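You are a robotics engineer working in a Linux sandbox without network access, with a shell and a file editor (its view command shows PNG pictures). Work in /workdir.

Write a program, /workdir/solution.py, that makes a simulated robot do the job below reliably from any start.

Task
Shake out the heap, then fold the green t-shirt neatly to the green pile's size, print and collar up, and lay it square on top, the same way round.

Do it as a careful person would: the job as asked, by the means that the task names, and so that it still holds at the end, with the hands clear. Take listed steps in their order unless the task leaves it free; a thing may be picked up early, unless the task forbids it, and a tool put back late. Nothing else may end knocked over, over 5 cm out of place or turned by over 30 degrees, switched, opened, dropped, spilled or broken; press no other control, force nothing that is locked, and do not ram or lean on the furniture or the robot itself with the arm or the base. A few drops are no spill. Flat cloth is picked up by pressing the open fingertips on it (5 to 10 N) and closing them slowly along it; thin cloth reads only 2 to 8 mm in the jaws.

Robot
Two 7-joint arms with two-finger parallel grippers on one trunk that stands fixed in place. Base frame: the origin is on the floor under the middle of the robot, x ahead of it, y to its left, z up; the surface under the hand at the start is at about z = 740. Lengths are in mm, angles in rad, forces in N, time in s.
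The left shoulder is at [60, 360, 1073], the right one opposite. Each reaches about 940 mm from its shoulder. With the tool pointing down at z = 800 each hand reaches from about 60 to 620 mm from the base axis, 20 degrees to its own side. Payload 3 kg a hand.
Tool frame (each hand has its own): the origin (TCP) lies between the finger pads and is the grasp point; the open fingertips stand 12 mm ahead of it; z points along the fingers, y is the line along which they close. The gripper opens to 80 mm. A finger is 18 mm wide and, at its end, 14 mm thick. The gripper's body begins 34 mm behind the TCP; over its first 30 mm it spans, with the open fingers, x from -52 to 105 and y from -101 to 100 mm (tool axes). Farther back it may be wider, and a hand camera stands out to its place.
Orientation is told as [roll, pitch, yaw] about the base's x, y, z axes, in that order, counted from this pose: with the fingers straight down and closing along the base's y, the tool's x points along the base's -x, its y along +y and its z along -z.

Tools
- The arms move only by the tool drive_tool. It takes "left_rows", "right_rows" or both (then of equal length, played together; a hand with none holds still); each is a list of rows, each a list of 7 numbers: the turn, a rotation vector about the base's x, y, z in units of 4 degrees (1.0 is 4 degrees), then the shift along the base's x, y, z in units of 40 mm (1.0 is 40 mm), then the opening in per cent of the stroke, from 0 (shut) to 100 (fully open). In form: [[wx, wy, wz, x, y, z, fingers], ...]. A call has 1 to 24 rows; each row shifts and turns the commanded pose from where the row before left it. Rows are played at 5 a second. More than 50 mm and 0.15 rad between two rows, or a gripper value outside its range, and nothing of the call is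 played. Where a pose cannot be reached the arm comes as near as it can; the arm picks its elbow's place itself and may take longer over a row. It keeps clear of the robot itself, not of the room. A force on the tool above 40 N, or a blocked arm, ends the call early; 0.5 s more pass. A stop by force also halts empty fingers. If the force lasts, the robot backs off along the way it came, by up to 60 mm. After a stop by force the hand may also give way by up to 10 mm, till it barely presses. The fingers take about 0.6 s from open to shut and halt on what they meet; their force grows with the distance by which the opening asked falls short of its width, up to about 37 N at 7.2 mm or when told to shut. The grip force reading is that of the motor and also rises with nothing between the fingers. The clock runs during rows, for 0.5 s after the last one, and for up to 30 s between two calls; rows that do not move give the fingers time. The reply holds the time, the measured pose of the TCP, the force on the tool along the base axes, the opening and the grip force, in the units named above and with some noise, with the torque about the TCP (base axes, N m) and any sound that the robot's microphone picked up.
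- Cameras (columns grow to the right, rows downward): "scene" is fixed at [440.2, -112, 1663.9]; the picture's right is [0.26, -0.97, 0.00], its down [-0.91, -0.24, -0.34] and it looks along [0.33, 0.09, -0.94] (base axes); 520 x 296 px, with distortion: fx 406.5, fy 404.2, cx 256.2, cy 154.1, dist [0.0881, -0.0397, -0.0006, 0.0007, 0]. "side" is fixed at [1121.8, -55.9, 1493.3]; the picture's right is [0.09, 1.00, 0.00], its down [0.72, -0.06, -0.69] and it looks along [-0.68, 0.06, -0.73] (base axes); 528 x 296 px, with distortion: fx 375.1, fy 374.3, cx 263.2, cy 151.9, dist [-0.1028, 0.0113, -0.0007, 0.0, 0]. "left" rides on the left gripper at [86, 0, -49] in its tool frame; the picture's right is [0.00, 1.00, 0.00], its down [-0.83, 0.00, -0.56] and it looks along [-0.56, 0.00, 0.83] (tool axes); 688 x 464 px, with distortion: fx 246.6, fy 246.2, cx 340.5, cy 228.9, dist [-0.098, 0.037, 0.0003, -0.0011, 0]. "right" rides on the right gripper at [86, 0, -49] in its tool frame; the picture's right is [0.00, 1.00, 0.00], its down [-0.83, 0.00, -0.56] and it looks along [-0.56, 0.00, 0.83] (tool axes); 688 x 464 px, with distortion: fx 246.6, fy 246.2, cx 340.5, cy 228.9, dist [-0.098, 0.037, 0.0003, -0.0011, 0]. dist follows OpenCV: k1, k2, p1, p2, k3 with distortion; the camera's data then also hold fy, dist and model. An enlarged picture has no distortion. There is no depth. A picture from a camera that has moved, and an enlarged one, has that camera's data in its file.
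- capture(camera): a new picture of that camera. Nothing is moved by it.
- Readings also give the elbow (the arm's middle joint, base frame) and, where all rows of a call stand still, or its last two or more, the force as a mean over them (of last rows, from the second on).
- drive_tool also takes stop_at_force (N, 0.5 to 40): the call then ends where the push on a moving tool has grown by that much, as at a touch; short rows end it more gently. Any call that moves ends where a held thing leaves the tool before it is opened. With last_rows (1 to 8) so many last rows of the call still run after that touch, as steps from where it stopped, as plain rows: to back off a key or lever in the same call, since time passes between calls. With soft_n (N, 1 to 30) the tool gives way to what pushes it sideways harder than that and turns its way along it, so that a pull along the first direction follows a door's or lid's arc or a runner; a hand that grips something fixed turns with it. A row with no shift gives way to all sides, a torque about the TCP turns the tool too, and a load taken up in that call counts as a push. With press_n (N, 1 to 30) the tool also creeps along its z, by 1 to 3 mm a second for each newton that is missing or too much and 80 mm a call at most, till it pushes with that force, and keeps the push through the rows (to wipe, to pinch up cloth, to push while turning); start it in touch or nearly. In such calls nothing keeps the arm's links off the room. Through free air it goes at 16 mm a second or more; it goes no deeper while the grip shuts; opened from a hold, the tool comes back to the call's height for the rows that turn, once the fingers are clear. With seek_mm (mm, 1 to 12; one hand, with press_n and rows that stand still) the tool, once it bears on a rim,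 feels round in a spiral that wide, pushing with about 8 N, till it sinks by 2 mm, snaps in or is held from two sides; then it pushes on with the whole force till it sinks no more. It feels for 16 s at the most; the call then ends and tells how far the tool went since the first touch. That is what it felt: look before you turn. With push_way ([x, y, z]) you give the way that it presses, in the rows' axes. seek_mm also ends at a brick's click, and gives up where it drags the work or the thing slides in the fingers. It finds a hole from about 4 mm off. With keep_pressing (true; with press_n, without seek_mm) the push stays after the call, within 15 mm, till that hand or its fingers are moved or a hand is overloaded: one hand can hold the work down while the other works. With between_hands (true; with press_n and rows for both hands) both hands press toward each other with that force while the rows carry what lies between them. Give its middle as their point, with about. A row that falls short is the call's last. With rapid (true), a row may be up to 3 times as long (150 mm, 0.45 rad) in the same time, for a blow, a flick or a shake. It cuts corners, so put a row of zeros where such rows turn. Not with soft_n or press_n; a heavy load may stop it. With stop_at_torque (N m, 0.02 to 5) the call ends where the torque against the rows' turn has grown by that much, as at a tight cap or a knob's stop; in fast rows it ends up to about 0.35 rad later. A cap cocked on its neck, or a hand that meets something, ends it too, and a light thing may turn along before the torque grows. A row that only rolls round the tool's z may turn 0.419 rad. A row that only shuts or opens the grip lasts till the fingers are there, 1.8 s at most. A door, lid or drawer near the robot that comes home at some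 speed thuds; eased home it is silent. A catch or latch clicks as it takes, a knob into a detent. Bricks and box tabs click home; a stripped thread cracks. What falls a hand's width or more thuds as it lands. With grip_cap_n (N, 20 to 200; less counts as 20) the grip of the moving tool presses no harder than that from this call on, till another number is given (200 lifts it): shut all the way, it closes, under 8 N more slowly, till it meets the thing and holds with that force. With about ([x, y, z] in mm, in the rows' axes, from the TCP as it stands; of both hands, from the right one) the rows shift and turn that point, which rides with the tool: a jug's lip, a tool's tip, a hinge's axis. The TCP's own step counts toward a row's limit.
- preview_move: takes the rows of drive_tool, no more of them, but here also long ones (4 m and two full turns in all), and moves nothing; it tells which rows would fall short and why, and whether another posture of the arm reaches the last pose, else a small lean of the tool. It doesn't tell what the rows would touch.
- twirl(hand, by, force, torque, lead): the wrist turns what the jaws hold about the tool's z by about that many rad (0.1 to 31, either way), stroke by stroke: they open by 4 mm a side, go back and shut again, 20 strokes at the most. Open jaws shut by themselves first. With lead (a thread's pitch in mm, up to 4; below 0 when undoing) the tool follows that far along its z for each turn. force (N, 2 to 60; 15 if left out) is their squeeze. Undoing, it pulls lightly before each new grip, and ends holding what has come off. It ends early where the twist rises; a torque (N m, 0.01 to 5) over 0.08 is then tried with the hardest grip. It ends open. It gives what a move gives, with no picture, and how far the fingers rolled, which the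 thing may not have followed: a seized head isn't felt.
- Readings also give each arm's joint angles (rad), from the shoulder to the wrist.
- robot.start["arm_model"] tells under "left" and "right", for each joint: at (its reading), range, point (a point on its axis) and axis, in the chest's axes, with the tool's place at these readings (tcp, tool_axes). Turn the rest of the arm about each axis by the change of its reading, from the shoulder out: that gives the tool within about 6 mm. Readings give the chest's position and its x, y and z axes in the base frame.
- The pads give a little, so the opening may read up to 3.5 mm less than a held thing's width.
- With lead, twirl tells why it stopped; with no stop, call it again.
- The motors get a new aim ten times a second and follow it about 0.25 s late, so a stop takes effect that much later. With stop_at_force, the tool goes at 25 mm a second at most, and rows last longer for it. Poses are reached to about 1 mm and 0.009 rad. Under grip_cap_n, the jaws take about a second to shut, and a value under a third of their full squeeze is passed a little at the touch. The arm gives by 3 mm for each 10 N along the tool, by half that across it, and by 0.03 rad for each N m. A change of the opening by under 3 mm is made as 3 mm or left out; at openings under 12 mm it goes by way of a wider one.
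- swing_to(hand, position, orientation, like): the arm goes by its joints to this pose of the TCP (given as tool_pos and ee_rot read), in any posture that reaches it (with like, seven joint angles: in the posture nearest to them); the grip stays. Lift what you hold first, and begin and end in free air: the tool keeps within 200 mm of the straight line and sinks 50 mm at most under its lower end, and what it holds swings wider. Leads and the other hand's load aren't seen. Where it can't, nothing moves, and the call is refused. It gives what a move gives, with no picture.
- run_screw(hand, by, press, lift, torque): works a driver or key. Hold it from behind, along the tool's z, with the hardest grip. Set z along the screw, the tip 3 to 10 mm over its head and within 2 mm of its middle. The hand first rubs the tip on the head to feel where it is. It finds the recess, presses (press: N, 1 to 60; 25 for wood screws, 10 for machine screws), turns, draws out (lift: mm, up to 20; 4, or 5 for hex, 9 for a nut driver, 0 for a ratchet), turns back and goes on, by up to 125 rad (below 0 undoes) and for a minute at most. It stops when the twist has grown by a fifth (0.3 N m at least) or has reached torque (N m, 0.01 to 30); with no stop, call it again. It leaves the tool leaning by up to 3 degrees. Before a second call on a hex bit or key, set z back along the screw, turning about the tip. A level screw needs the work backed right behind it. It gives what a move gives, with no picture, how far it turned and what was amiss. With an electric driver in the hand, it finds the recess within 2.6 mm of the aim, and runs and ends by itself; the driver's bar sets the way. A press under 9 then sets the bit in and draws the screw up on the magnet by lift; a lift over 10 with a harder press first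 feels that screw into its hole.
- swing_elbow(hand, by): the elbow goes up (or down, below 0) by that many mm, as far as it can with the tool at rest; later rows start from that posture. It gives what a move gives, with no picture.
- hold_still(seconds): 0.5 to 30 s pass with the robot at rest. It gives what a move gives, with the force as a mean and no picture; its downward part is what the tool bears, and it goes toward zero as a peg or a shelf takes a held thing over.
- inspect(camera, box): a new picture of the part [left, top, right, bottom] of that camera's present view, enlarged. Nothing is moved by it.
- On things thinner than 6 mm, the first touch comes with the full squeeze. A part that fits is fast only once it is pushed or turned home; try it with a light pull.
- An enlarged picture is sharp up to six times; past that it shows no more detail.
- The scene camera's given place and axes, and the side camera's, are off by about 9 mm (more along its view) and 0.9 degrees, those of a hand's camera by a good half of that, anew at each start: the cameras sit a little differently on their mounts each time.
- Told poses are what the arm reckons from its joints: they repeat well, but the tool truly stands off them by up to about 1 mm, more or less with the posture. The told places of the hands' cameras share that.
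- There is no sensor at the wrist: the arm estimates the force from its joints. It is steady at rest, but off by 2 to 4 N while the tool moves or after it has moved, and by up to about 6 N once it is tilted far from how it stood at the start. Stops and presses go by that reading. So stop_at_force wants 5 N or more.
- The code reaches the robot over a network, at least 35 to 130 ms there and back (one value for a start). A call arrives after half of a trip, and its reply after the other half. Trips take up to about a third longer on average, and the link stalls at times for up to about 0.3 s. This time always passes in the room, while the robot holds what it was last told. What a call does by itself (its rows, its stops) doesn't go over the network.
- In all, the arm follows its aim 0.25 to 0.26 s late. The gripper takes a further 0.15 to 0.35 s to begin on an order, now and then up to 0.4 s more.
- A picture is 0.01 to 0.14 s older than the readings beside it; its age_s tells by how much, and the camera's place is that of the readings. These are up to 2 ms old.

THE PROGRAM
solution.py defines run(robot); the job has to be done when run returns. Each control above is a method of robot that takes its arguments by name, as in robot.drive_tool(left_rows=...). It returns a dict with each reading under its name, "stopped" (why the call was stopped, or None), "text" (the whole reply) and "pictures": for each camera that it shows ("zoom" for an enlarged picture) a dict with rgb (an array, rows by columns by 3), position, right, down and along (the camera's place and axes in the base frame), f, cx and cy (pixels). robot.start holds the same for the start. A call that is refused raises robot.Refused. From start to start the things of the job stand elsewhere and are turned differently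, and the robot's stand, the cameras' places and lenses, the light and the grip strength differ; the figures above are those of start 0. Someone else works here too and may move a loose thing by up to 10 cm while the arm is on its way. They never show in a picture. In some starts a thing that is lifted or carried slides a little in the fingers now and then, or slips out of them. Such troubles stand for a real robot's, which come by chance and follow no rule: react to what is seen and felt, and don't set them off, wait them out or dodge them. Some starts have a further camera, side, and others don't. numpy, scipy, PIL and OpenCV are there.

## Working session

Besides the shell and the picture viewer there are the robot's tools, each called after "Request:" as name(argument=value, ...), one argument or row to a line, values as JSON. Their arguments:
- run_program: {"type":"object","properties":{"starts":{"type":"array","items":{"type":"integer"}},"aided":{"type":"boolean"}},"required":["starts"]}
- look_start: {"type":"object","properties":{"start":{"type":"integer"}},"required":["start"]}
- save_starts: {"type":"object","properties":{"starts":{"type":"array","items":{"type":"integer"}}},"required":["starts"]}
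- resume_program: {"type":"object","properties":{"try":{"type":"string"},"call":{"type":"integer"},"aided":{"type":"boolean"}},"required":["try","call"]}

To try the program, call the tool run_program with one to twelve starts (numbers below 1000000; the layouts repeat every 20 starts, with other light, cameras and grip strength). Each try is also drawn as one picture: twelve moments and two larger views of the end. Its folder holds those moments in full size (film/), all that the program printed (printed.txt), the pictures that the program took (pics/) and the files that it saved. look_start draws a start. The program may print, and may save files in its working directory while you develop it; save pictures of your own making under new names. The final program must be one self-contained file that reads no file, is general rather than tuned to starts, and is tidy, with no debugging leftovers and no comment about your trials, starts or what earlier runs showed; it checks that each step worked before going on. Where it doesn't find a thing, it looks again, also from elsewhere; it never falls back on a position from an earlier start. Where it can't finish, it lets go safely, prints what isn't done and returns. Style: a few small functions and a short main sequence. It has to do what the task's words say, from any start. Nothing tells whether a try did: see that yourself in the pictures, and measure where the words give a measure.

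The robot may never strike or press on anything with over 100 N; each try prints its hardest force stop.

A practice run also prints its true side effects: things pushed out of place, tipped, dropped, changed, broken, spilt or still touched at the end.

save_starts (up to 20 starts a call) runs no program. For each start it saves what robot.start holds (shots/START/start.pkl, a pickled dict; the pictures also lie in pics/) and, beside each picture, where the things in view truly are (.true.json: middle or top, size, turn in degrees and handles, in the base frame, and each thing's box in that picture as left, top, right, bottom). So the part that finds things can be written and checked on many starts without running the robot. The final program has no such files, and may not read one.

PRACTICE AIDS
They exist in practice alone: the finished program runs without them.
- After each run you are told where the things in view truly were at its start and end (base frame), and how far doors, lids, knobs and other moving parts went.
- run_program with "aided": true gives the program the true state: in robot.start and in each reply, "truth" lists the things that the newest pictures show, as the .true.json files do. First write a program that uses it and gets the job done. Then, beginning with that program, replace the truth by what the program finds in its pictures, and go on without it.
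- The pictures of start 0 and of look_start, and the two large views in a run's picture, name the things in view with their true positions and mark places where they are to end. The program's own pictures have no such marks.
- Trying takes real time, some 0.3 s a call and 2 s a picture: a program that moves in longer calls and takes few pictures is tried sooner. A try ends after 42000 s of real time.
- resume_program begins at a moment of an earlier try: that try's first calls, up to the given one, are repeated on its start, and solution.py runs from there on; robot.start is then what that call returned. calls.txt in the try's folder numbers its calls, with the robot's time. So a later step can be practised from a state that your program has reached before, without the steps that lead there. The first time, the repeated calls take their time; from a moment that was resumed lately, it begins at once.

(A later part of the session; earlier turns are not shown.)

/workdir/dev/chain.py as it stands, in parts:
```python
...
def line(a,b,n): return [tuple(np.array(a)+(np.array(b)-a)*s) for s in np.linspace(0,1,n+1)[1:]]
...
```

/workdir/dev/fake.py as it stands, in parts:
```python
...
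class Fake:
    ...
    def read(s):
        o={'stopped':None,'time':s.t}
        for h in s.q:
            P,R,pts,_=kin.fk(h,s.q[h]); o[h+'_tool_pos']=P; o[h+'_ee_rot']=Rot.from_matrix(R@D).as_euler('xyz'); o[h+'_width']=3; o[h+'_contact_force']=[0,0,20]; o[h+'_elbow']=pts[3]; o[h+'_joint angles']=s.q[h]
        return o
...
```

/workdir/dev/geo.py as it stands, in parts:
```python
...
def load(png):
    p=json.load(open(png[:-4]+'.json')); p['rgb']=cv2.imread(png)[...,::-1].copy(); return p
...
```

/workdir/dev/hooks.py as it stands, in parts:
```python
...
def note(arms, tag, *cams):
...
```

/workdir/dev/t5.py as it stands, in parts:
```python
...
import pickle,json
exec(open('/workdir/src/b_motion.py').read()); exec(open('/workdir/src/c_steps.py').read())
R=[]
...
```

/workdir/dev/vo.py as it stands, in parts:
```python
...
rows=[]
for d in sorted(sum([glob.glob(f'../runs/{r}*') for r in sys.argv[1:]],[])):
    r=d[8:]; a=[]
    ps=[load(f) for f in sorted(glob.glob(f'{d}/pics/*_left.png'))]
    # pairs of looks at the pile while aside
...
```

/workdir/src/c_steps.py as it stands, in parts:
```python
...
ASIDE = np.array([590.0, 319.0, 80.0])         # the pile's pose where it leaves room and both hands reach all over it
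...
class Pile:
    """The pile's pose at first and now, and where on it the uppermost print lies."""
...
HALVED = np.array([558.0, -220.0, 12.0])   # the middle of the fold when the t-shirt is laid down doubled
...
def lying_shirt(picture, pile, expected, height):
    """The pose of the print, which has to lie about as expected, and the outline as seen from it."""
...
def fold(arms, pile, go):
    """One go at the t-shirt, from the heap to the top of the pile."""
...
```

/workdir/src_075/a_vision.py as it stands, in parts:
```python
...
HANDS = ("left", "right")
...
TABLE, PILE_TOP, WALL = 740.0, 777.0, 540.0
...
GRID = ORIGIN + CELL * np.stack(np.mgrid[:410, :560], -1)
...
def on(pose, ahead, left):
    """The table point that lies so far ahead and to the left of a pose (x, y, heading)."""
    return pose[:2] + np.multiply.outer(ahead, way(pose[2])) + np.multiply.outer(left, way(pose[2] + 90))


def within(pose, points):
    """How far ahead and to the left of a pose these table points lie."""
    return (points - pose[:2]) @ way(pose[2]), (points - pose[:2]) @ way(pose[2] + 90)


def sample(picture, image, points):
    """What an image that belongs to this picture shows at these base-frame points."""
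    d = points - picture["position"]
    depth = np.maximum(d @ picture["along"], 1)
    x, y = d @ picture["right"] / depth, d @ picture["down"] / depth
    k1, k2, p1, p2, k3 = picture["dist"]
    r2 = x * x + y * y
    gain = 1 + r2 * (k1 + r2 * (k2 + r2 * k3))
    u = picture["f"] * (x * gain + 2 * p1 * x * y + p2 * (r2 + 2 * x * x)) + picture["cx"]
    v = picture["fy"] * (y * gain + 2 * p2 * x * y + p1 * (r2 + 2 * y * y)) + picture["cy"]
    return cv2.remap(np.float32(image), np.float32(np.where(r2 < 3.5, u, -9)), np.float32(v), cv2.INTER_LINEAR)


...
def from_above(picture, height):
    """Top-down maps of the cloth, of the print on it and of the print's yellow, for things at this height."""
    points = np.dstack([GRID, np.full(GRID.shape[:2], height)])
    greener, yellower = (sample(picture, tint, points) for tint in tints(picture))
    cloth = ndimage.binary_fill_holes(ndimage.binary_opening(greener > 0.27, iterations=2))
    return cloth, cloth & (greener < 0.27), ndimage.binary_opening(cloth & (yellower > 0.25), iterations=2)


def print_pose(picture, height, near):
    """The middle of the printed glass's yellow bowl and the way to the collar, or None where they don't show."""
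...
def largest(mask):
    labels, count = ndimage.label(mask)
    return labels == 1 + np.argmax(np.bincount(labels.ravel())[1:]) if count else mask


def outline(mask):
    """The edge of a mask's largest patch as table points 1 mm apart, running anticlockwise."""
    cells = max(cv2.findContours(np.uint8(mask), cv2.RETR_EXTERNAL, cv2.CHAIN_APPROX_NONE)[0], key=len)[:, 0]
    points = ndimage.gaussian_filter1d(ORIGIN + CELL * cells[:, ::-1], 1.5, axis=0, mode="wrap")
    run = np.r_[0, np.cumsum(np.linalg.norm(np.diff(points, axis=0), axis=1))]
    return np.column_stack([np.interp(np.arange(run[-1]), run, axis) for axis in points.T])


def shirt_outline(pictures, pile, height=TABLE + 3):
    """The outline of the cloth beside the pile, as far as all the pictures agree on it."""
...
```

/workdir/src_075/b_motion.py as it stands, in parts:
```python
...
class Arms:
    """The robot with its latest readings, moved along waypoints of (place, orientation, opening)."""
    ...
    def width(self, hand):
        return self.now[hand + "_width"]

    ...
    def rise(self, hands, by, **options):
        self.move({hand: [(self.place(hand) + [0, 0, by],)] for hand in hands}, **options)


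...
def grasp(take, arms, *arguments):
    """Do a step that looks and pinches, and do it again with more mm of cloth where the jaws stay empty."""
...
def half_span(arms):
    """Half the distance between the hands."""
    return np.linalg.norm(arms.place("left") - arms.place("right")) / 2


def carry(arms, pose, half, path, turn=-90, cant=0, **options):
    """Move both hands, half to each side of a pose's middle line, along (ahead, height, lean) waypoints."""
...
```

```bash
cd /workdir/dev && cat hooks.py; grep -A3 -E "^(halved t|folded|end )" ../runs/074_start117/printed.txt | cut -c1-400; cat ../shots/0/*left*.true.json 2>/dev/null | head -80 || ls ../shots | head
```

```text
# ---- dev hooks
import time, os, re
T0 = time.time()
def start_no(): return int(re.search(r"start(\d+)", os.getcwd()).group(1))
_move = Arms.move
def _checked(self, routes, speed=350, rest=0, **options):
    _move(self, routes, speed, rest, **options)
    for h, r in routes.items():
        ps = [w[0] for w in r if len(w) and w[0] is not None]
        if ps and "press_n" not in options and np.linalg.norm(self.place(h) - ps[-1]) > 10:
            print("  MISS", h, np.round(self.place(h) - ps[-1]), np.round(ps[-1]))
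Arms.move = _checked
def note(arms, tag, *cams):
    for c in cams:
        try: arms.now.update(arms.robot.capture(camera=c))
        except Exception as e: pass
    n = arms.now
    print(tag, "t=%.1f" % n["time"], "w", n["left_width"], n["right_width"], "el", round(n["left_elbow"][1]), flush=True)
    if cams and tag[:3] in ("han", "fol", "fla") and any(t["name"] == "green t-shirt" for t in n.get("truth", [])):
        for t in n.get("truth", []):
            if t["name"] == "green t-shirt":
                print("   T", *[np.array(c, int) for c in t["own_corners"]], "neck", np.array(t["neck"], int), "open", t["lies_open"], "top", t["top_z"], "mid", np.array(t["centre"], int))
_run = run
def run(robot):
    _run(robot)
    print(" " * 2200)
halved t=170.5 w 79.9 79.9 el 341
twist -0.14 t=174.0 w 79.9 79.9 el 341
ends t=182.0 w 6.8 3.7 el 193
over t=188.0 w 6.8 3.7 el 361
--
folded t=215.8 w 79.9 79.9 el 353
   T [590 443 781] [640 432 781] [564 378 780] [643 344 788] neck [625 486 781] open 0.28 top 816.0 mid [583 306 791]
pile [594. 323.  79.] off [-191.   31.   81.]
twist 0.18 t=226.9 w 79.9 79.9 el 355
--
end t=270.6 w 79.9 79.9 el 351
                                                                                                                                                                                                                                                                                                                                                                                                                
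```

```bash
cd /workdir/dev && cat > me.py <<'EOF'
"""Edge measures of the folded shirt on the pile, from the pictures of a try."""
import cv2,numpy as np,glob,sys,re
from t4 import *
exec(re.search(r'HALVED = .*?(?=def take_seams)',open('/workdir/src/c_steps.py').read(),re.S).group(0).replace('print(','(lambda *a:0)('))
class P: pass
for d in sorted(sum([glob.glob(f'../runs/{r}*') for r in sys.argv[1:]],[])):
  try:
    r=d[8:]
    fs=sorted(glob.glob(f'{d}/pics/*_left.png'))
    ps=[load(f) for f in fs]
    ix=[i for i,p in enumerate(ps[:-1]) if abs(p['position'][1]-300)<8 and p['position'][0]<540 and ps[i+1]['position'][0]>700 and (g:=print_pose(p,790,np.array([590,300]))) is not None and abs(g[2]-80)<15]
    i0,i1=ix[-3],ix[-2]
    g=np.mean([print_pose(ps[i0+k],777,np.array([590,300])) for k in (0,1)],0); c=np.r_[on(g,38,0),g[2]]
    t=np.mean([print_pose(ps[i1+k],807,c[:2]) for k in (0,1)],0)
    top=np.r_[within(c,t[:2]),t[2]-c[2]]
    def ext(i,z):
        o=[]
        for k in (0,1):
            a,l=within(c,outline(largest(from_above(ps[i+k],z)[0]&(abs(within(c,GRID)[0])<225)&(abs(within(c,GRID)[1])<185))))
            o.append([a[abs(l)<95].max(), a[(l>110)&(l<120)].max(), a[(l<-110)&(l>-120)].max(), a[(l>60)&(l<120)].min(), a[(l<0)&(l>-60)].min(), l.max(), l[a>-120].min()])
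        return np.mean(o,0)
    b=ext(i0,770); f=np.r_[ext(i1,782)[:3],ext(i1,795)[3:]]
    # halved
    rs=[load(f_) for f_ in sorted(glob.glob(f'{d}/pics/*_right.png'))[-2:]]
    pl=P(); pl.pose=c; h=[]
    for p in rs:
        gl,a,l=lying_shirt(p,pl,np.r_[on(HALVED,140,0),HALVED[2]],TABLE+6)
        h.append([a.max(),a[abs(l-140)<5].min(),a[abs(l)<5].min(),a[abs(l+140)<5].min(),l[np.argmax(np.where((l>25)&(l<125),a,0))]+70,gl[2]])
    print(f'{r:13s} pile',np.int32(np.rint(c)),'top',np.round(top).astype(int),'bare',np.int32(np.rint(b)),'fold',np.int32(np.rint(f)),'halved',np.int32(np.rint(np.mean(h,0))))
  except Exception as e: print(r,'ERR',repr(e))
EOF
python me.py 075 074 070 045 044 043
```

```text
043_start0    pile [596 324  80] top [-21   9   3] bare [ 165  145  145 -182 -183  140 -145] fold [ 190  170  169 -188 -177  145 -139] halved [ 205 -154 -152 -155  128   12]
043_start3    pile [591 318  81] top [-27   7   1] bare [ 168  147  147 -183 -185  143 -147] fold [ 191  161  168 -179 -175  148 -142] halved [ 217 -150 -146 -147  137   13]
043_start6    pile [592 323  80] top [-24   9   6] bare [ 166  145  145 -182 -183  142 -145] fold [ 185  165  170 -185 -174  148 -140] halved [ 207 -151 -152 -147  127   13]
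043_start7    pile [592 321  80] top [-36   7   2] bare [ 168  148  148 -184 -185  143 -147] fold [ 183  165  161 -188 -181  149 -142] halved [ 217 -136 -142 -148  132   13]
044_start10 ERR Trouble('the print does not show')
044_start12 ERR Trouble('the print does not show')
044_start8 ERR Trouble('the print does not show')
044_start9 ERR Trouble('the print does not show')
045_start28 ERR Trouble('the print does not show')
045_start29   pile [589 321  80] top [-35   4   1] bare [ 169  149  148 -184 -185  143 -148] fold [ 178  158  164 -190 -177  148 -143] halved [ 212 -142 -141 -143  138   12]
045_start30   pile [592 321  77] top [-33   8   3] bare [ 181  151  154 -187 -186  149 -178] fold [ 189  171  172 -190 -178  156 -172] halved [ 215 -143 -141 -143  136   12]
045_start32   pile [594 319  79] top [-31   4   2] bare [ 166  145  145 -182 -183  140 -146] fold [ 179  160  161 -187 -177  145 -141] halved [ 213 -149 -144 -145  138   12]
070_start101  pile [594 322  78] top [-31   5   3] bare [ 170  151  150 -185 -186  145 -150] fold [ 185  171  168 -195 -182  152 -145] halved [ 217 -150 -147 -145  139   10]
070_start109 ERR IndexError('list index out of range')
070_start110  pile [587 321  81] top [-29   6   3] bare [ 166  146  146 -182 -183  141 -149] fold [ 183  165  167 -190 -178  145 -144] halved [ 219 -148 -146 -146  137   12]
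070_start114  pile [585 317  81] top [-34   8   2] bare [ 172  152  152 -187 -188  145 -157] fold [ 183  167  164 -194 -186  150 -152] halved [ 214 -147 -146 -147  138   12]
074_start102  pile [602 324  76] top [-41   2   2] bare [ 168  148  148 -184 -185  143 -148] fold [ 178  158  154 -190 -188  146 -143] halved [ 218 -144 -146 -149  143   13]
074_start109  pile [595 322  80] top [-36   1   3] bare [ 166  146  145 -182 -183  142 -146] fold [ 182  161  155 -202 -205  144 -141] halved [ 221 -149 -148 -148  143   12]
074_start115  pile [588 318  81] top [-35  -1   2] bare [ 169  149  149 -185 -185  144 -148] fold [ 183  168  155 -194 -189  149 -143] halved [ 213 -150 -149 -148  145   11]
074_start117  pile [595 323  79] top [-34   2   2] bare [ 170  151  151 -185 -187  144 -150] fold [ 186  165  175 -192 -187  153 -145] halved [ 217 -143 -142 -144  139   11]
075_start200  pile [594 320  78] top [-37   4   3] bare [ 172  151  151 -186 -187  146 -151] fold [ 186  167  165 -189 -182  150 -146] halved [ 218 -142 -141 -145  140   12]
075_start201  pile [599 324  76] top [-31   3   6] bare [ 169  148  148 -185 -186  143 -149] fold [ 188  165  172 -188 -177  150 -145] halved [ 212 -140 -140 -140  141   11]
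075_start202  pile [595 320  80] top [-31   3   7] bare [ 168  148  148 -184 -184  143 -148] fold [ 189  165  170 -188 -175  146 -145] halved [ 219 -143 -148 -152  135   12]
075_start203  pile [592 325  79] top [-30   2   1] bare [ 170  151  150 -186 -186  145 -150] fold [ 193  173  168 -184 -185  150 -145] halved [ 223 -149 -149 -151  144   12]
075_start204  pile [592 322  78] top [-14  -2   2] bare [ 174  154  153 -187 -188  147 -152] fold [ 200  177  189 -191 -178  151 -147] halved [ 206 -162 -139 -149  149    9]
075_start205  pile [597 322  77] top [-27  -2   4] bare [ 172  152  152 -187 -188  146 -151] fold [ 196  173  182 -187 -180  149 -145] halved [ 210 -147 -147 -151  139   12]
```

```bash
cd /workdir && ls shots | head -30 | tr '\n' ' '; f=$(ls shots/*/pics/*left*.true.json | head -1); echo $f; python -c "
import json,sys
d=json.load(open('$f'))
for t in (d if isinstance(d,list) else d.get('things',d)): print(t)
"; grep -n "folded green" runs/074_start117/*.txt | head -3
```

```text
0 1 10 11 12 13 14 15 16 17 18 19 2 3 4 5 6 7 8 9 shots/0/pics/000_left.true.json
{'name': 'green t-shirt', 'centre': [698.0, -232.0, 784.0], 'corners': [[788.0, -303.0, 743.0], [764.0, -88.0, 747.0], [590.0, -161.0, 750.0], [635.0, -308.0, 802.0]], 'top_z': 884.0, 'own_corners': [[792.0, -225.0, 743.0], [688.0, -251.0, 742.0], [779.0, -107.0, 752.0], [767.0, -292.0, 741.0]], 'lies_open': 0.12, 'neck': [589.0, -201.0, 744.0], 'box': [-38, 132, 154, 290]}
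{'name': 'folded green t-shirt', 'centre': [836.0, 265.0, 769.0], 'size': [286.0, 372.0, 20.0], 'yaw': -83.0, 'tilt': 0, 'foot_top_z': [760.0, 779.0], 'box': [246, 183, 434, 332]}
{'name': 'folded green t-shirt', 'centre': [841.0, 264.0, 749.0], 'size': [286.0, 372.0, 20.0], 'yaw': -86.0, 'tilt': 0, 'foot_top_z': [736.0, 762.0], 'box': [249, 177, 430, 317]}
```

```bash
cd /workdir/dev && cat > vp.py <<'EOF'
import cv2,numpy as np,glob,sys,re
from t4 import *
out=[]
for r,i0 in (('075_start203',None),('075_start200',None)):
    d='../runs/'+r
    ps=[load(f) for f in sorted(glob.glob(f'{d}/pics/*_left.png'))]
    ix=[i for i,p in enumerate(ps[:-1]) if abs(p['position'][1]-300)<8 and p['position'][0]<540 and ps[i+1]['position'][0]>700 and (g:=print_pose(p,790,np.array([590,300]))) is not None and abs(g[2]-80)<15]
    i0,i1=ix[-3],ix[-2]
    g=np.mean([print_pose(ps[i0+k],777,np.array([590,300])) for k in (0,1)],0); c=np.r_[on(g,38,0),g[2]]
    A,L=np.mgrid[230:-230:-.6,180:-180:-.6]
    row=[]
    for i,z in ((i0,770),(i0+1,770),(i1+1,782)):
        im=np.uint8(sample(ps[i],ps[i]['rgb'],np.dstack([on(c,A,L),np.full(A.shape,z)])))[...,::-1].copy()
        cv2.rectangle(im,(int(37/.6),int(44/.6)),(int(323/.6),int(416/.6)),(0,0,200),1); row.append(im)
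    out.append(np.hstack(row))
cv2.imwrite('v.png',np.uint8(np.clip(1.5*np.vstack(out),0,255)))
EOF
python vp.py
```

```text
(no output)
```

View /workdir/dev/v.png

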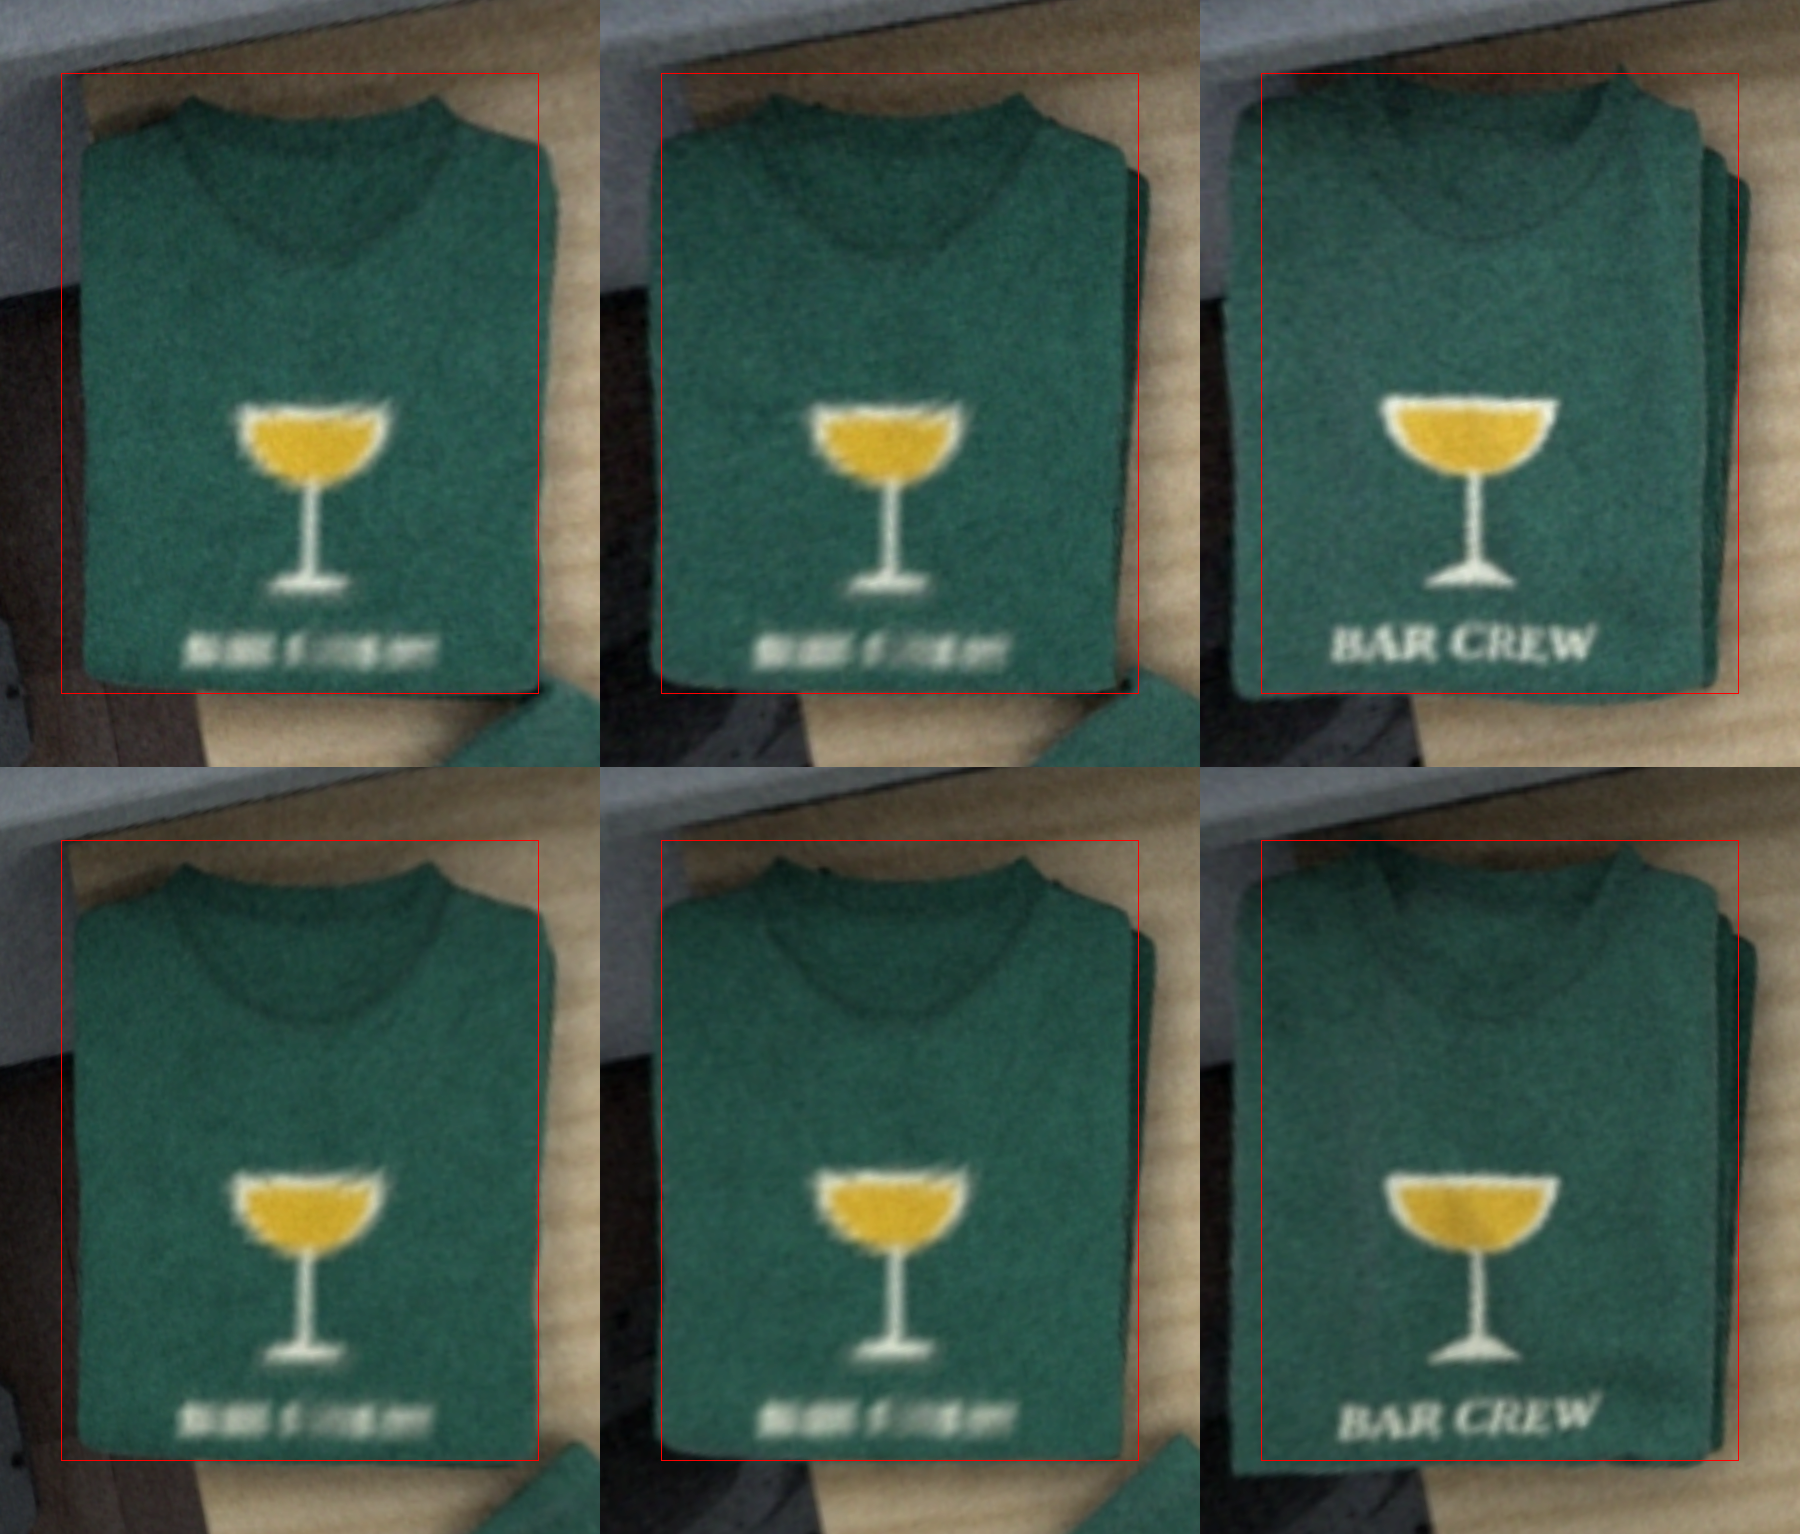

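```bash
cd /workdir/dev && cat > vh.py <<'EOF'
"""Doubled t-shirt from above (near and far view) for tries."""
import cv2,numpy as np,glob,sys,re
from t4 import *
out=[]
for d in sorted(sum([glob.glob(f'../runs/{r}*') for r in sys.argv[1:]],[])):
    rs=[load(f_) for f_ in sorted(glob.glob(f'{d}/pics/*_right.png'))[-2:]]
    row=[]
    for p in rs[:2]:
        g=print_pose(p,746,np.array([695,-200]))
        A,L=np.mgrid[250:-210:-1.25,300:-300:-1.25]
        im=np.uint8(sample(p,p['rgb'],np.dstack([on(g,A,L),np.full(A.shape,746)])))[...,::-1].copy()
        cv2.putText(im,d[8:],(3,14),0,0.5,(0,0,180),1)
        for a in (-145,): cv2.line(im,(0,int((250-a)/1.25)),(20,int((250-a)/1.25)),(0,0,180),1)
        row.append(im)
    out.append(np.hstack(row))
if len(out)%2: out.append(np.zeros_like(out[0]))
cv2.imwrite('v.png',np.uint8(np.clip(1.5*np.vstack([np.hstack(out[i:i+2]) for i in range(0,len(out),2)]),0,255)))
EOF
python vh.py 075 074_start109 074_start102
```

```text
(no output)
```

View /workdir/dev/v.png

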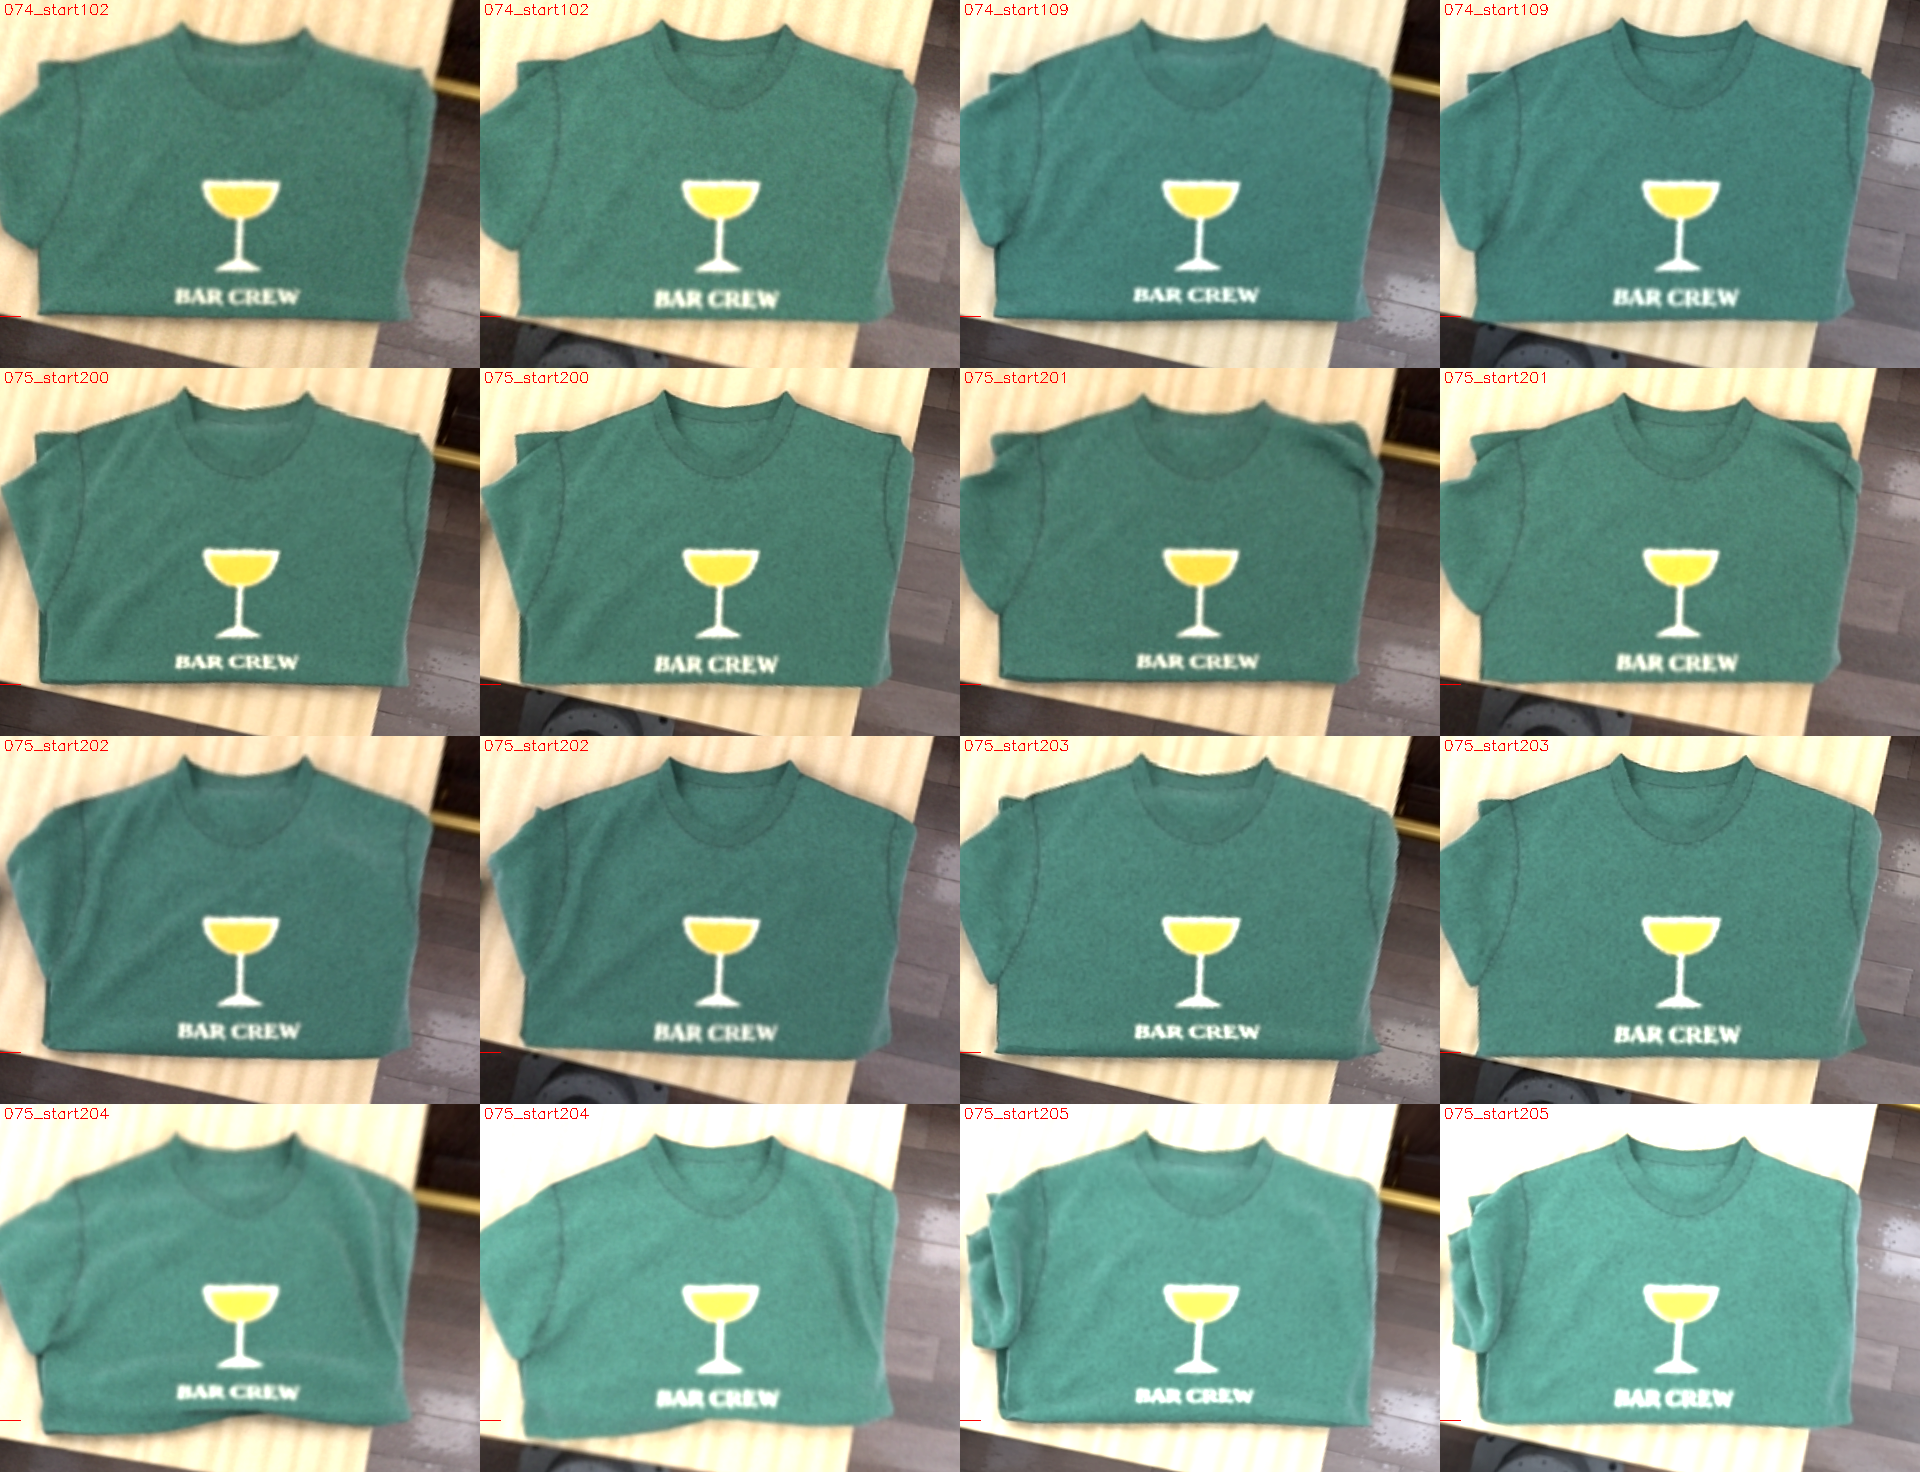

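```bash
cd /workdir/dev && cat > vl.py <<'EOF'
"""Flat t-shirt from above for tries, with its width on the line of the first fold."""
import cv2,numpy as np,glob,sys,re
from t4 import *
out=[]
for d in sorted(sum([glob.glob(f'../runs/{r}*') for r in sys.argv[1:]],[])):
    rs=[load(f_) for f_ in sorted(glob.glob(f'{d}/pics/*_right.png'))[-4:-2]]
    o=[]
    for p in rs:
        g=print_pose(p,743,np.array([765,-138]))
        if g is None: continue
        a,l=within(g,shirt_outline([p],np.array([592,320,80.]),743)); line=l[abs(a+142)<20]
        o.append([*g,line.max(),line.min(),np.ptp(line),a.max()])
    if not o: continue
    print(d[8:],np.round(np.mean(o,0)))
    p=rs[0]; g=print_pose(p,743,np.array([765,-138]))
    A,L=np.mgrid[260:-320:-1.5,360:-360:-1.5]
    im=np.uint8(sample(p,p['rgb'],np.dstack([on(g,A,L),np.full(A.shape,743)])))[...,::-1].copy()
    cv2.putText(im,d[8:],(3,14),0,0.5,(0,0,180),1); out.append(im)
while len(out)%4: out.append(np.zeros_like(out[0]))
cv2.imwrite('v.png',np.uint8(np.clip(1.5*np.vstack([np.hstack(out[i:i+4]) for i in range(0,len(out),4)]),0,255)))
EOF
python vl.py 075 074 070_start101 070_start11
```

```text
070_start101 [ 752. -142.    2.  241. -226.  467.  194.]
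070_start110 [ 762. -142.    1.  250. -226.  476.  221.]
070_start114 [ 762. -161.    1.  250. -225.  474.  200.]
074_start102 [ 767. -143.    1.  254. -228.  482.  220.]
074_start109 [ 766. -142.    1.  258. -227.  485.  222.]
074_start115 [ 761. -151.    3.  257. -213.  470.  217.]
074_start117 [ 780. -133.    0.  242. -232.  474.  217.]
075_start200 [ 767. -144.    1.  248. -230.  478.  218.]
075_start201 [ 772. -141.    2.  249. -223.  471.  210.]
075_start202 [ 767. -145.    1.  248. -230.  478.  215.]
075_start203 [ 768. -144.    1.  256. -233.  490.  222.]
075_start204 [ 753. -149.    3.  240. -212.  452.  205.]
075_start205 [ 760. -144.    3.  247. -214.  460.  216.]
```

View /workdir/dev/v.png

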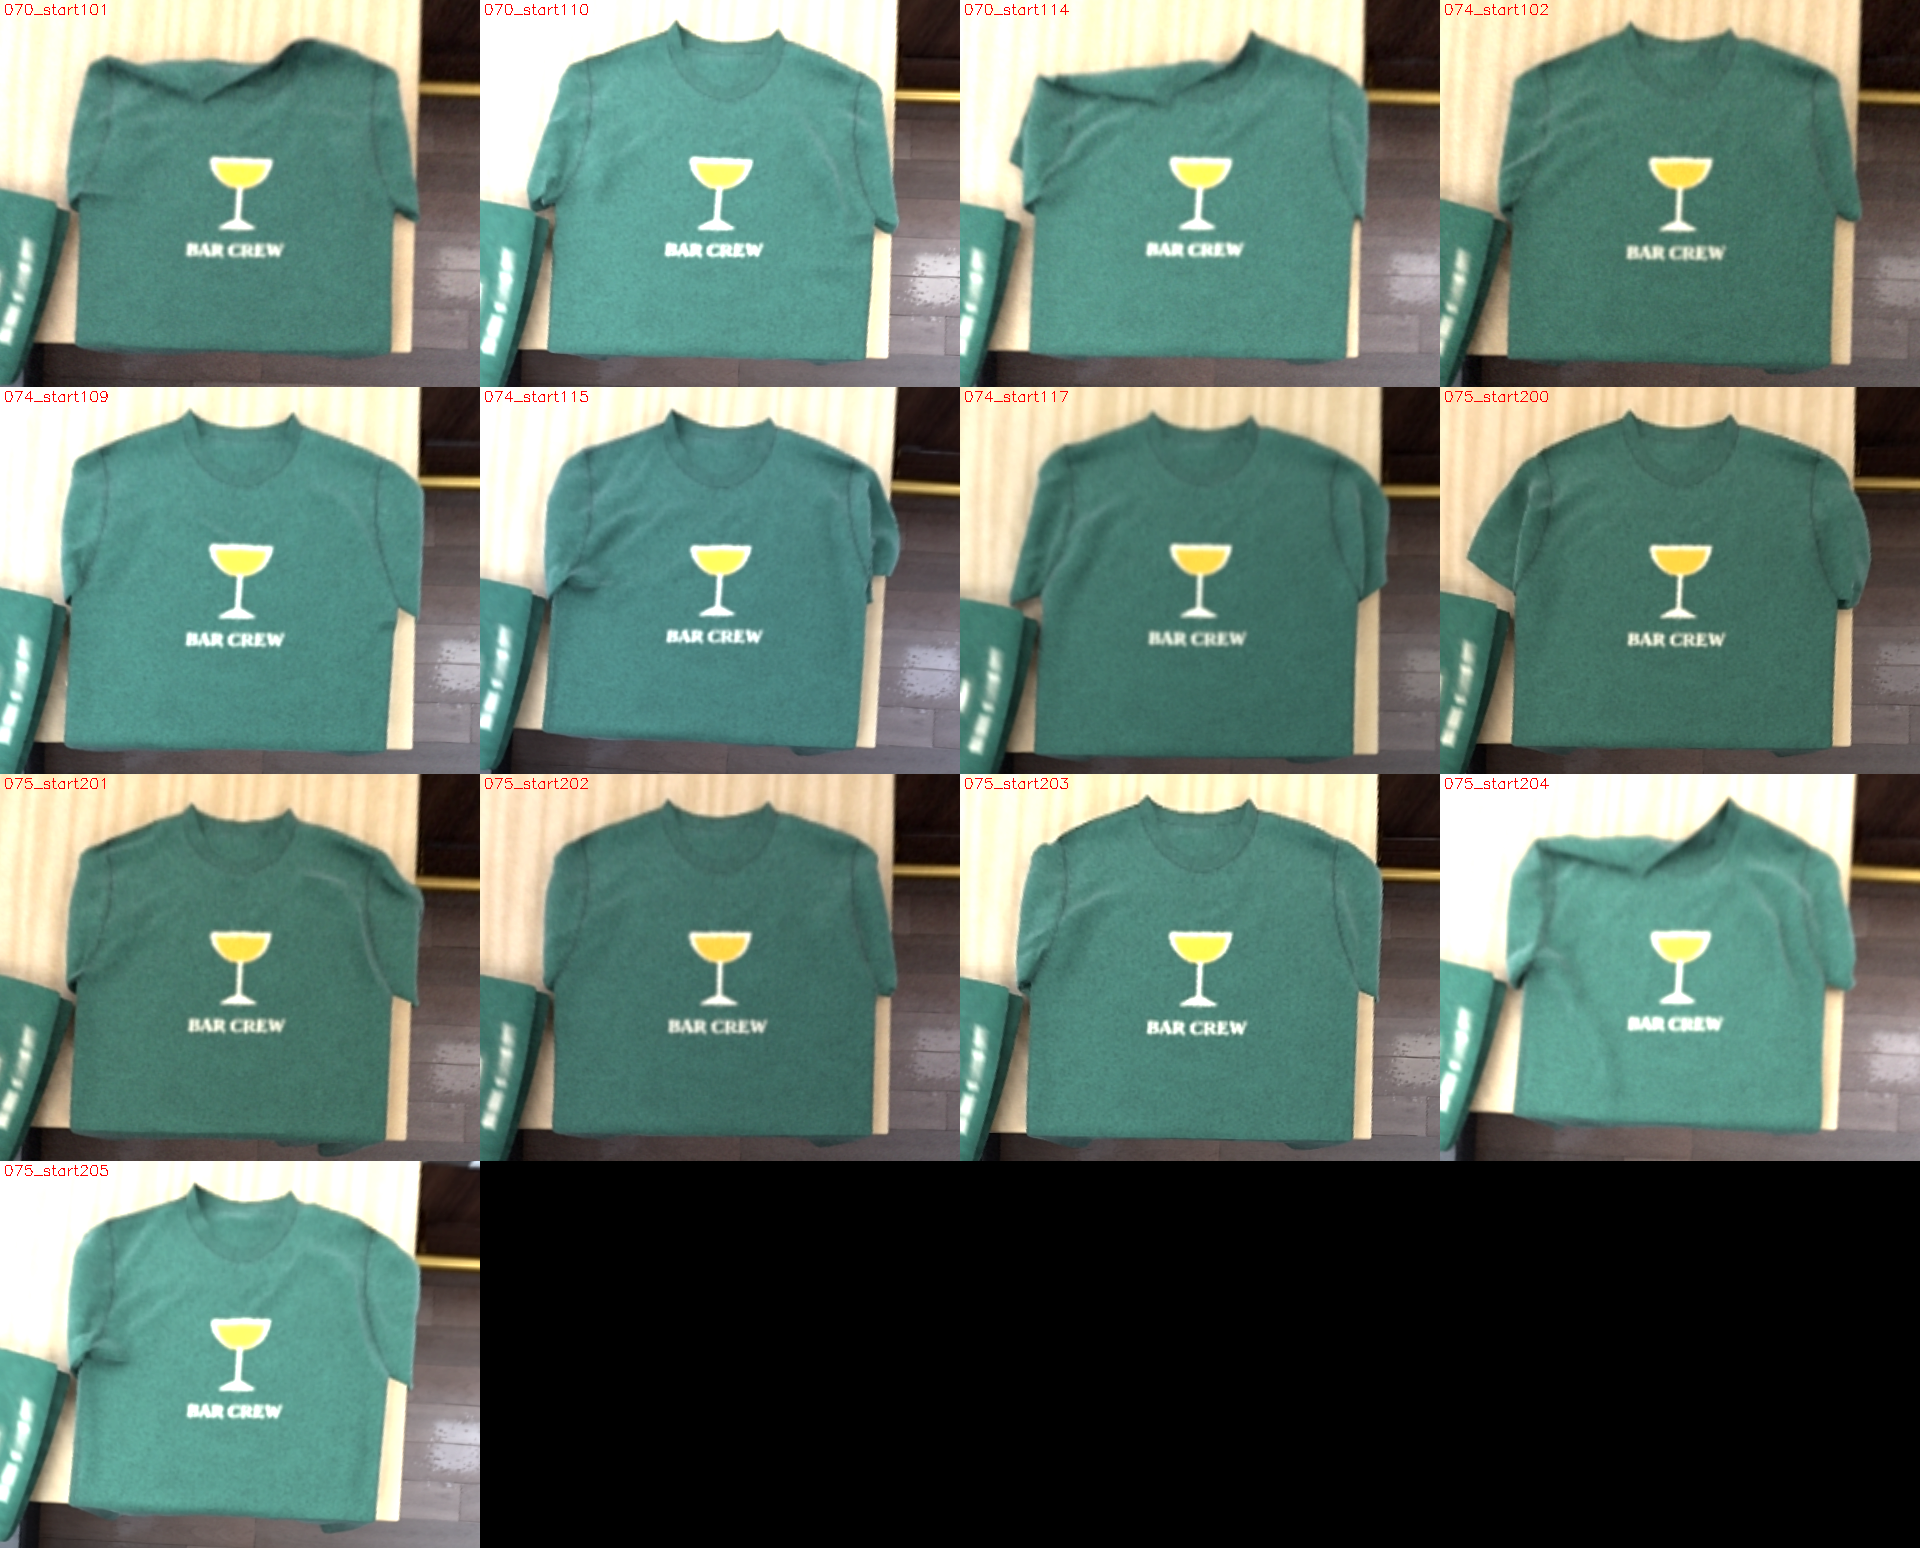

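```bash
cd /workdir && ls dev | tr '\n' ' '; cat dev/mk.sh; for s in 201 202 204 205; do echo; echo $s; grep -n capture runs/075_start$s/calls.txt | awk '{printf "%s ", $1}' | sed -E 's/[0-9]+://g'; done; echo; sed -n 76,100p runs/075_start204/calls.txt
```

```text
base.py chain.py e1.py e10.py e11.py e12.py e13.py e14.py e15.py e16.py e17.py e18.py e2.py e3.py e4.py e5.py e6.py e7.py e8.py e9.py f1.py f2.py fake.py final.sh g.py geo.py homes.npy hooks.py kin.py lg.sh log.py m.py m_left.png m_right.png m_scene.png m_side.png me.py mk.sh mont.py o.png p0.py p1.py p2.py q1.py q10.py q2.py q3.py q4.py q5.py q6.py q7.py q8.py q9.py s.py seg.py show.py t1.py t10.py t11.py t12.py t13.py t2.py t20.py t21.py t3.py t4.py t5.py t6.py t7.py t8.py t9.py v.png v1.png v109.py v109b.py v2.png va.py variant vb.py vf.py vh.py vl.py vo.py vp.py vs.py vz.py z.py #!/bin/bash
# build solution.py from dev parts
cd /workdir; cat "$@" > solution.py

201
2 4 17 19 22 24 26 34 36 39 51 55 57 72 74 88 90 93 95 115 117 120 122 134 136 145 147 
202
2 4 17 19 22 24 26 34 36 39 51 55 57 73 75 89 91 94 96 117 119 122 124 136 138 147 149 
204
2 4 18 20 23 25 27 36 38 41 52 56 58 73 75 89 91 94 96 116 118 121 123 135 137 146 148 
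205
2 4 18 20 23 25 27 35 37 40 51 55 57 71 73 87 89 92 94 114 116 119 121 133 135 144 146 
76 151.8 s drive_tool
77 155.6 s drive_tool
78 158.4 s drive_tool
79 159.3 s drive_tool
80 160.5 s drive_tool
81 161.7 s drive_tool
82 167.2 s drive_tool
83 169.6 s drive_tool
84 172.3 s drive_tool
85 176.3 s drive_tool
86 177.5 s drive_tool
87 178.9 s drive_tool
88 181.0 s drive_tool
89 181.1 s capture
90 183.6 s drive_tool
91 183.7 s capture
92 186.1 s drive_tool
93 187.2 s drive_tool
94 187.3 s capture
95 189.9 s drive_tool
96 189.9 s capture
97 192.3 s drive_tool
98 195.8 s drive_tool
99 198.3 s drive_tool
100 199.5 s drive_tool
```

```bash
cd /workdir && cat > dev/r1.py <<'EOF'


def run(robot):
    arms, pile = Arms(robot), Pile()
    pile.pose = pile.home = ASIDE
    grasp(take_seams, arms, pile)
    half = half_span(arms)
    arms.rise(HANDS, 390, speed=300)
    for h in [half, half + 8, 228, 234, 240, 246, 252, 258, 264]:
        try:
            carry(arms, HALVED, h, [(380, 1135, 40)], speed=230, rest=4)
        except Trouble as t:
            print(t); break
        print(round(h), round(half_span(arms), 1), arms.now["left_contact_force"], arms.now["right_contact_force"], arms.width("left"), arms.width("right"))
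        if h in (half + 8, 234, 246, 264):
            note(arms, "h", "side")
    print(" " * 2200)
EOF
bash dev/mk.sh src/a_vision.py src/b_motion.py src/c_steps.py dev/hooks.py dev/r1.py
```

```text
(no output)
```

Request:
resume_program(
  try="075_start204",
  call=71,
)

```text
start 204: the program ran to its end; ended at 185 s after 25 calls; force stops 0; side effects: staff pile was pushed out of place; staff tee is still touched; picture: runs/076_start204/film.png
truly, at the start (base frame, mm): green t-shirt middle [682.0, -187.0, 784.0], its own corners (two of the hem, then the upper outer ends) [[588.0, -195.0, 743.0], [692.0, -169.0, 742.0], [601.0, -313.0, 752.0], [613.0, -128.0, 741.0]], the middle of its top edge [791.0, -219.0, 744.0], 12% lying open; folded green t-shirt middle [788.0, 292.0, 769.0], turned -103.0 degrees; folded green t-shirt middle [789.0, 286.0, 749.0], turned -105.0 degrees
truly, at the end (base frame, mm): green t-shirt middle [947.0, -142.0, 986.0], its own corners (two of the hem, then the upper outer ends) [[858.0, 55.0, 850.0], [953.0, -331.0, 832.0], [985.0, -390.0, 903.0], [887.0, 105.0, 899.0]], the middle of its top edge [959.0, -152.0, 795.0], 11% lying open
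 [-3.0, 3.2, -0.4] 2.3 2.7
246 245.1 [2.0, -4.3, -2.7] [-3.0, 5.1, -0.3] 2.3 2.7
h t=180.2 w 2.3 2.7 el 266
252 251.2 [1.9, -5.4, -1.9] [-1.9, 5.3, -0.8] 2.3 2.7
258 256.5 [2.5, -7.4, -1.9] [-2.3, 9.4, -0.1] 2.3 2.7
264 262.6 [2.8, -10.8, -1.7] [-4.0, 12.2, -1.0] 2.3 2.7
h t=185.1 w 2.3 2.7 el 276
```

```bash
cd /workdir; head -30 runs/076_start204/printed.txt | cut -c1-200; ls runs/076_start204/pics | tr '\n' ' '; cd dev; python - <<'EOF'
import cv2,glob,numpy as np
fs=sorted(glob.glob('../runs/076_start204/pics/*_side.png'))[-4:]
ims=[cv2.resize(cv2.imread(f),None,fx=1.6,fy=1.6,interpolation=cv2.INTER_CUBIC) for f in fs]
while len(ims)<4: ims.append(ims[0]*0)
cv2.imwrite('v.png',np.vstack([np.hstack(ims[:2]),np.hstack(ims[2:])]))
EOF
```

```text
flat [ 757. -146.    3.] [ 241. -212.  215.]
flat [ 749. -152.    3.] [ 239. -212.  197.]
twist 0.77 t=155.3 w 79.4 80.0 el 343
seams t=166.8 w 3.4 2.7 el 261
212 212.1 [-0.6, -0.5, -1.2] [-0.5, 0.5, -1.9] 2.3 2.7
220 220.4 [0.4, 1.1, -1.0] [-1.5, 3.2, -0.8] 2.3 2.7
h t=173.8 w 2.3 2.7 el 253
228 227.9 [1.1, -0.2, -0.8] [-1.8, 1.5, -0.9] 2.3 2.7
234 234.1 [0.7, -1.8, -1.1] [-2.5, 2.5, -0.7] 2.3 2.7
h t=177.0 w 2.3 2.7 el 259
240 239.4 [2.5, -1.8, -1.5] [-3.0, 3.2, -0.4] 2.3 2.7
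246 245.1 [2.0, -4.3, -2.7] [-3.0, 5.1, -0.3] 2.3 2.7
h t=180.2 w 2.3 2.7 el 266
252 251.2 [1.9, -5.4, -1.9] [-1.9, 5.3, -0.8] 2.3 2.7
258 256.5 [2.5, -7.4, -1.9] [-2.3, 9.4, -0.1] 2.3 2.7
264 262.6 [2.8, -10.8, -1.7] [-4.0, 12.2, -1.0] 2.3 2.7
h t=185.1 w 2.3 2.7 el 276
                                                                                                                                                                                                        
093_right.json 093_right.png 096_right.json 096_right.png 109_side.json 109_side.png 113_side.json 113_side.png 116_side.json 116_side.png 120_side.json 120_side.png 
```

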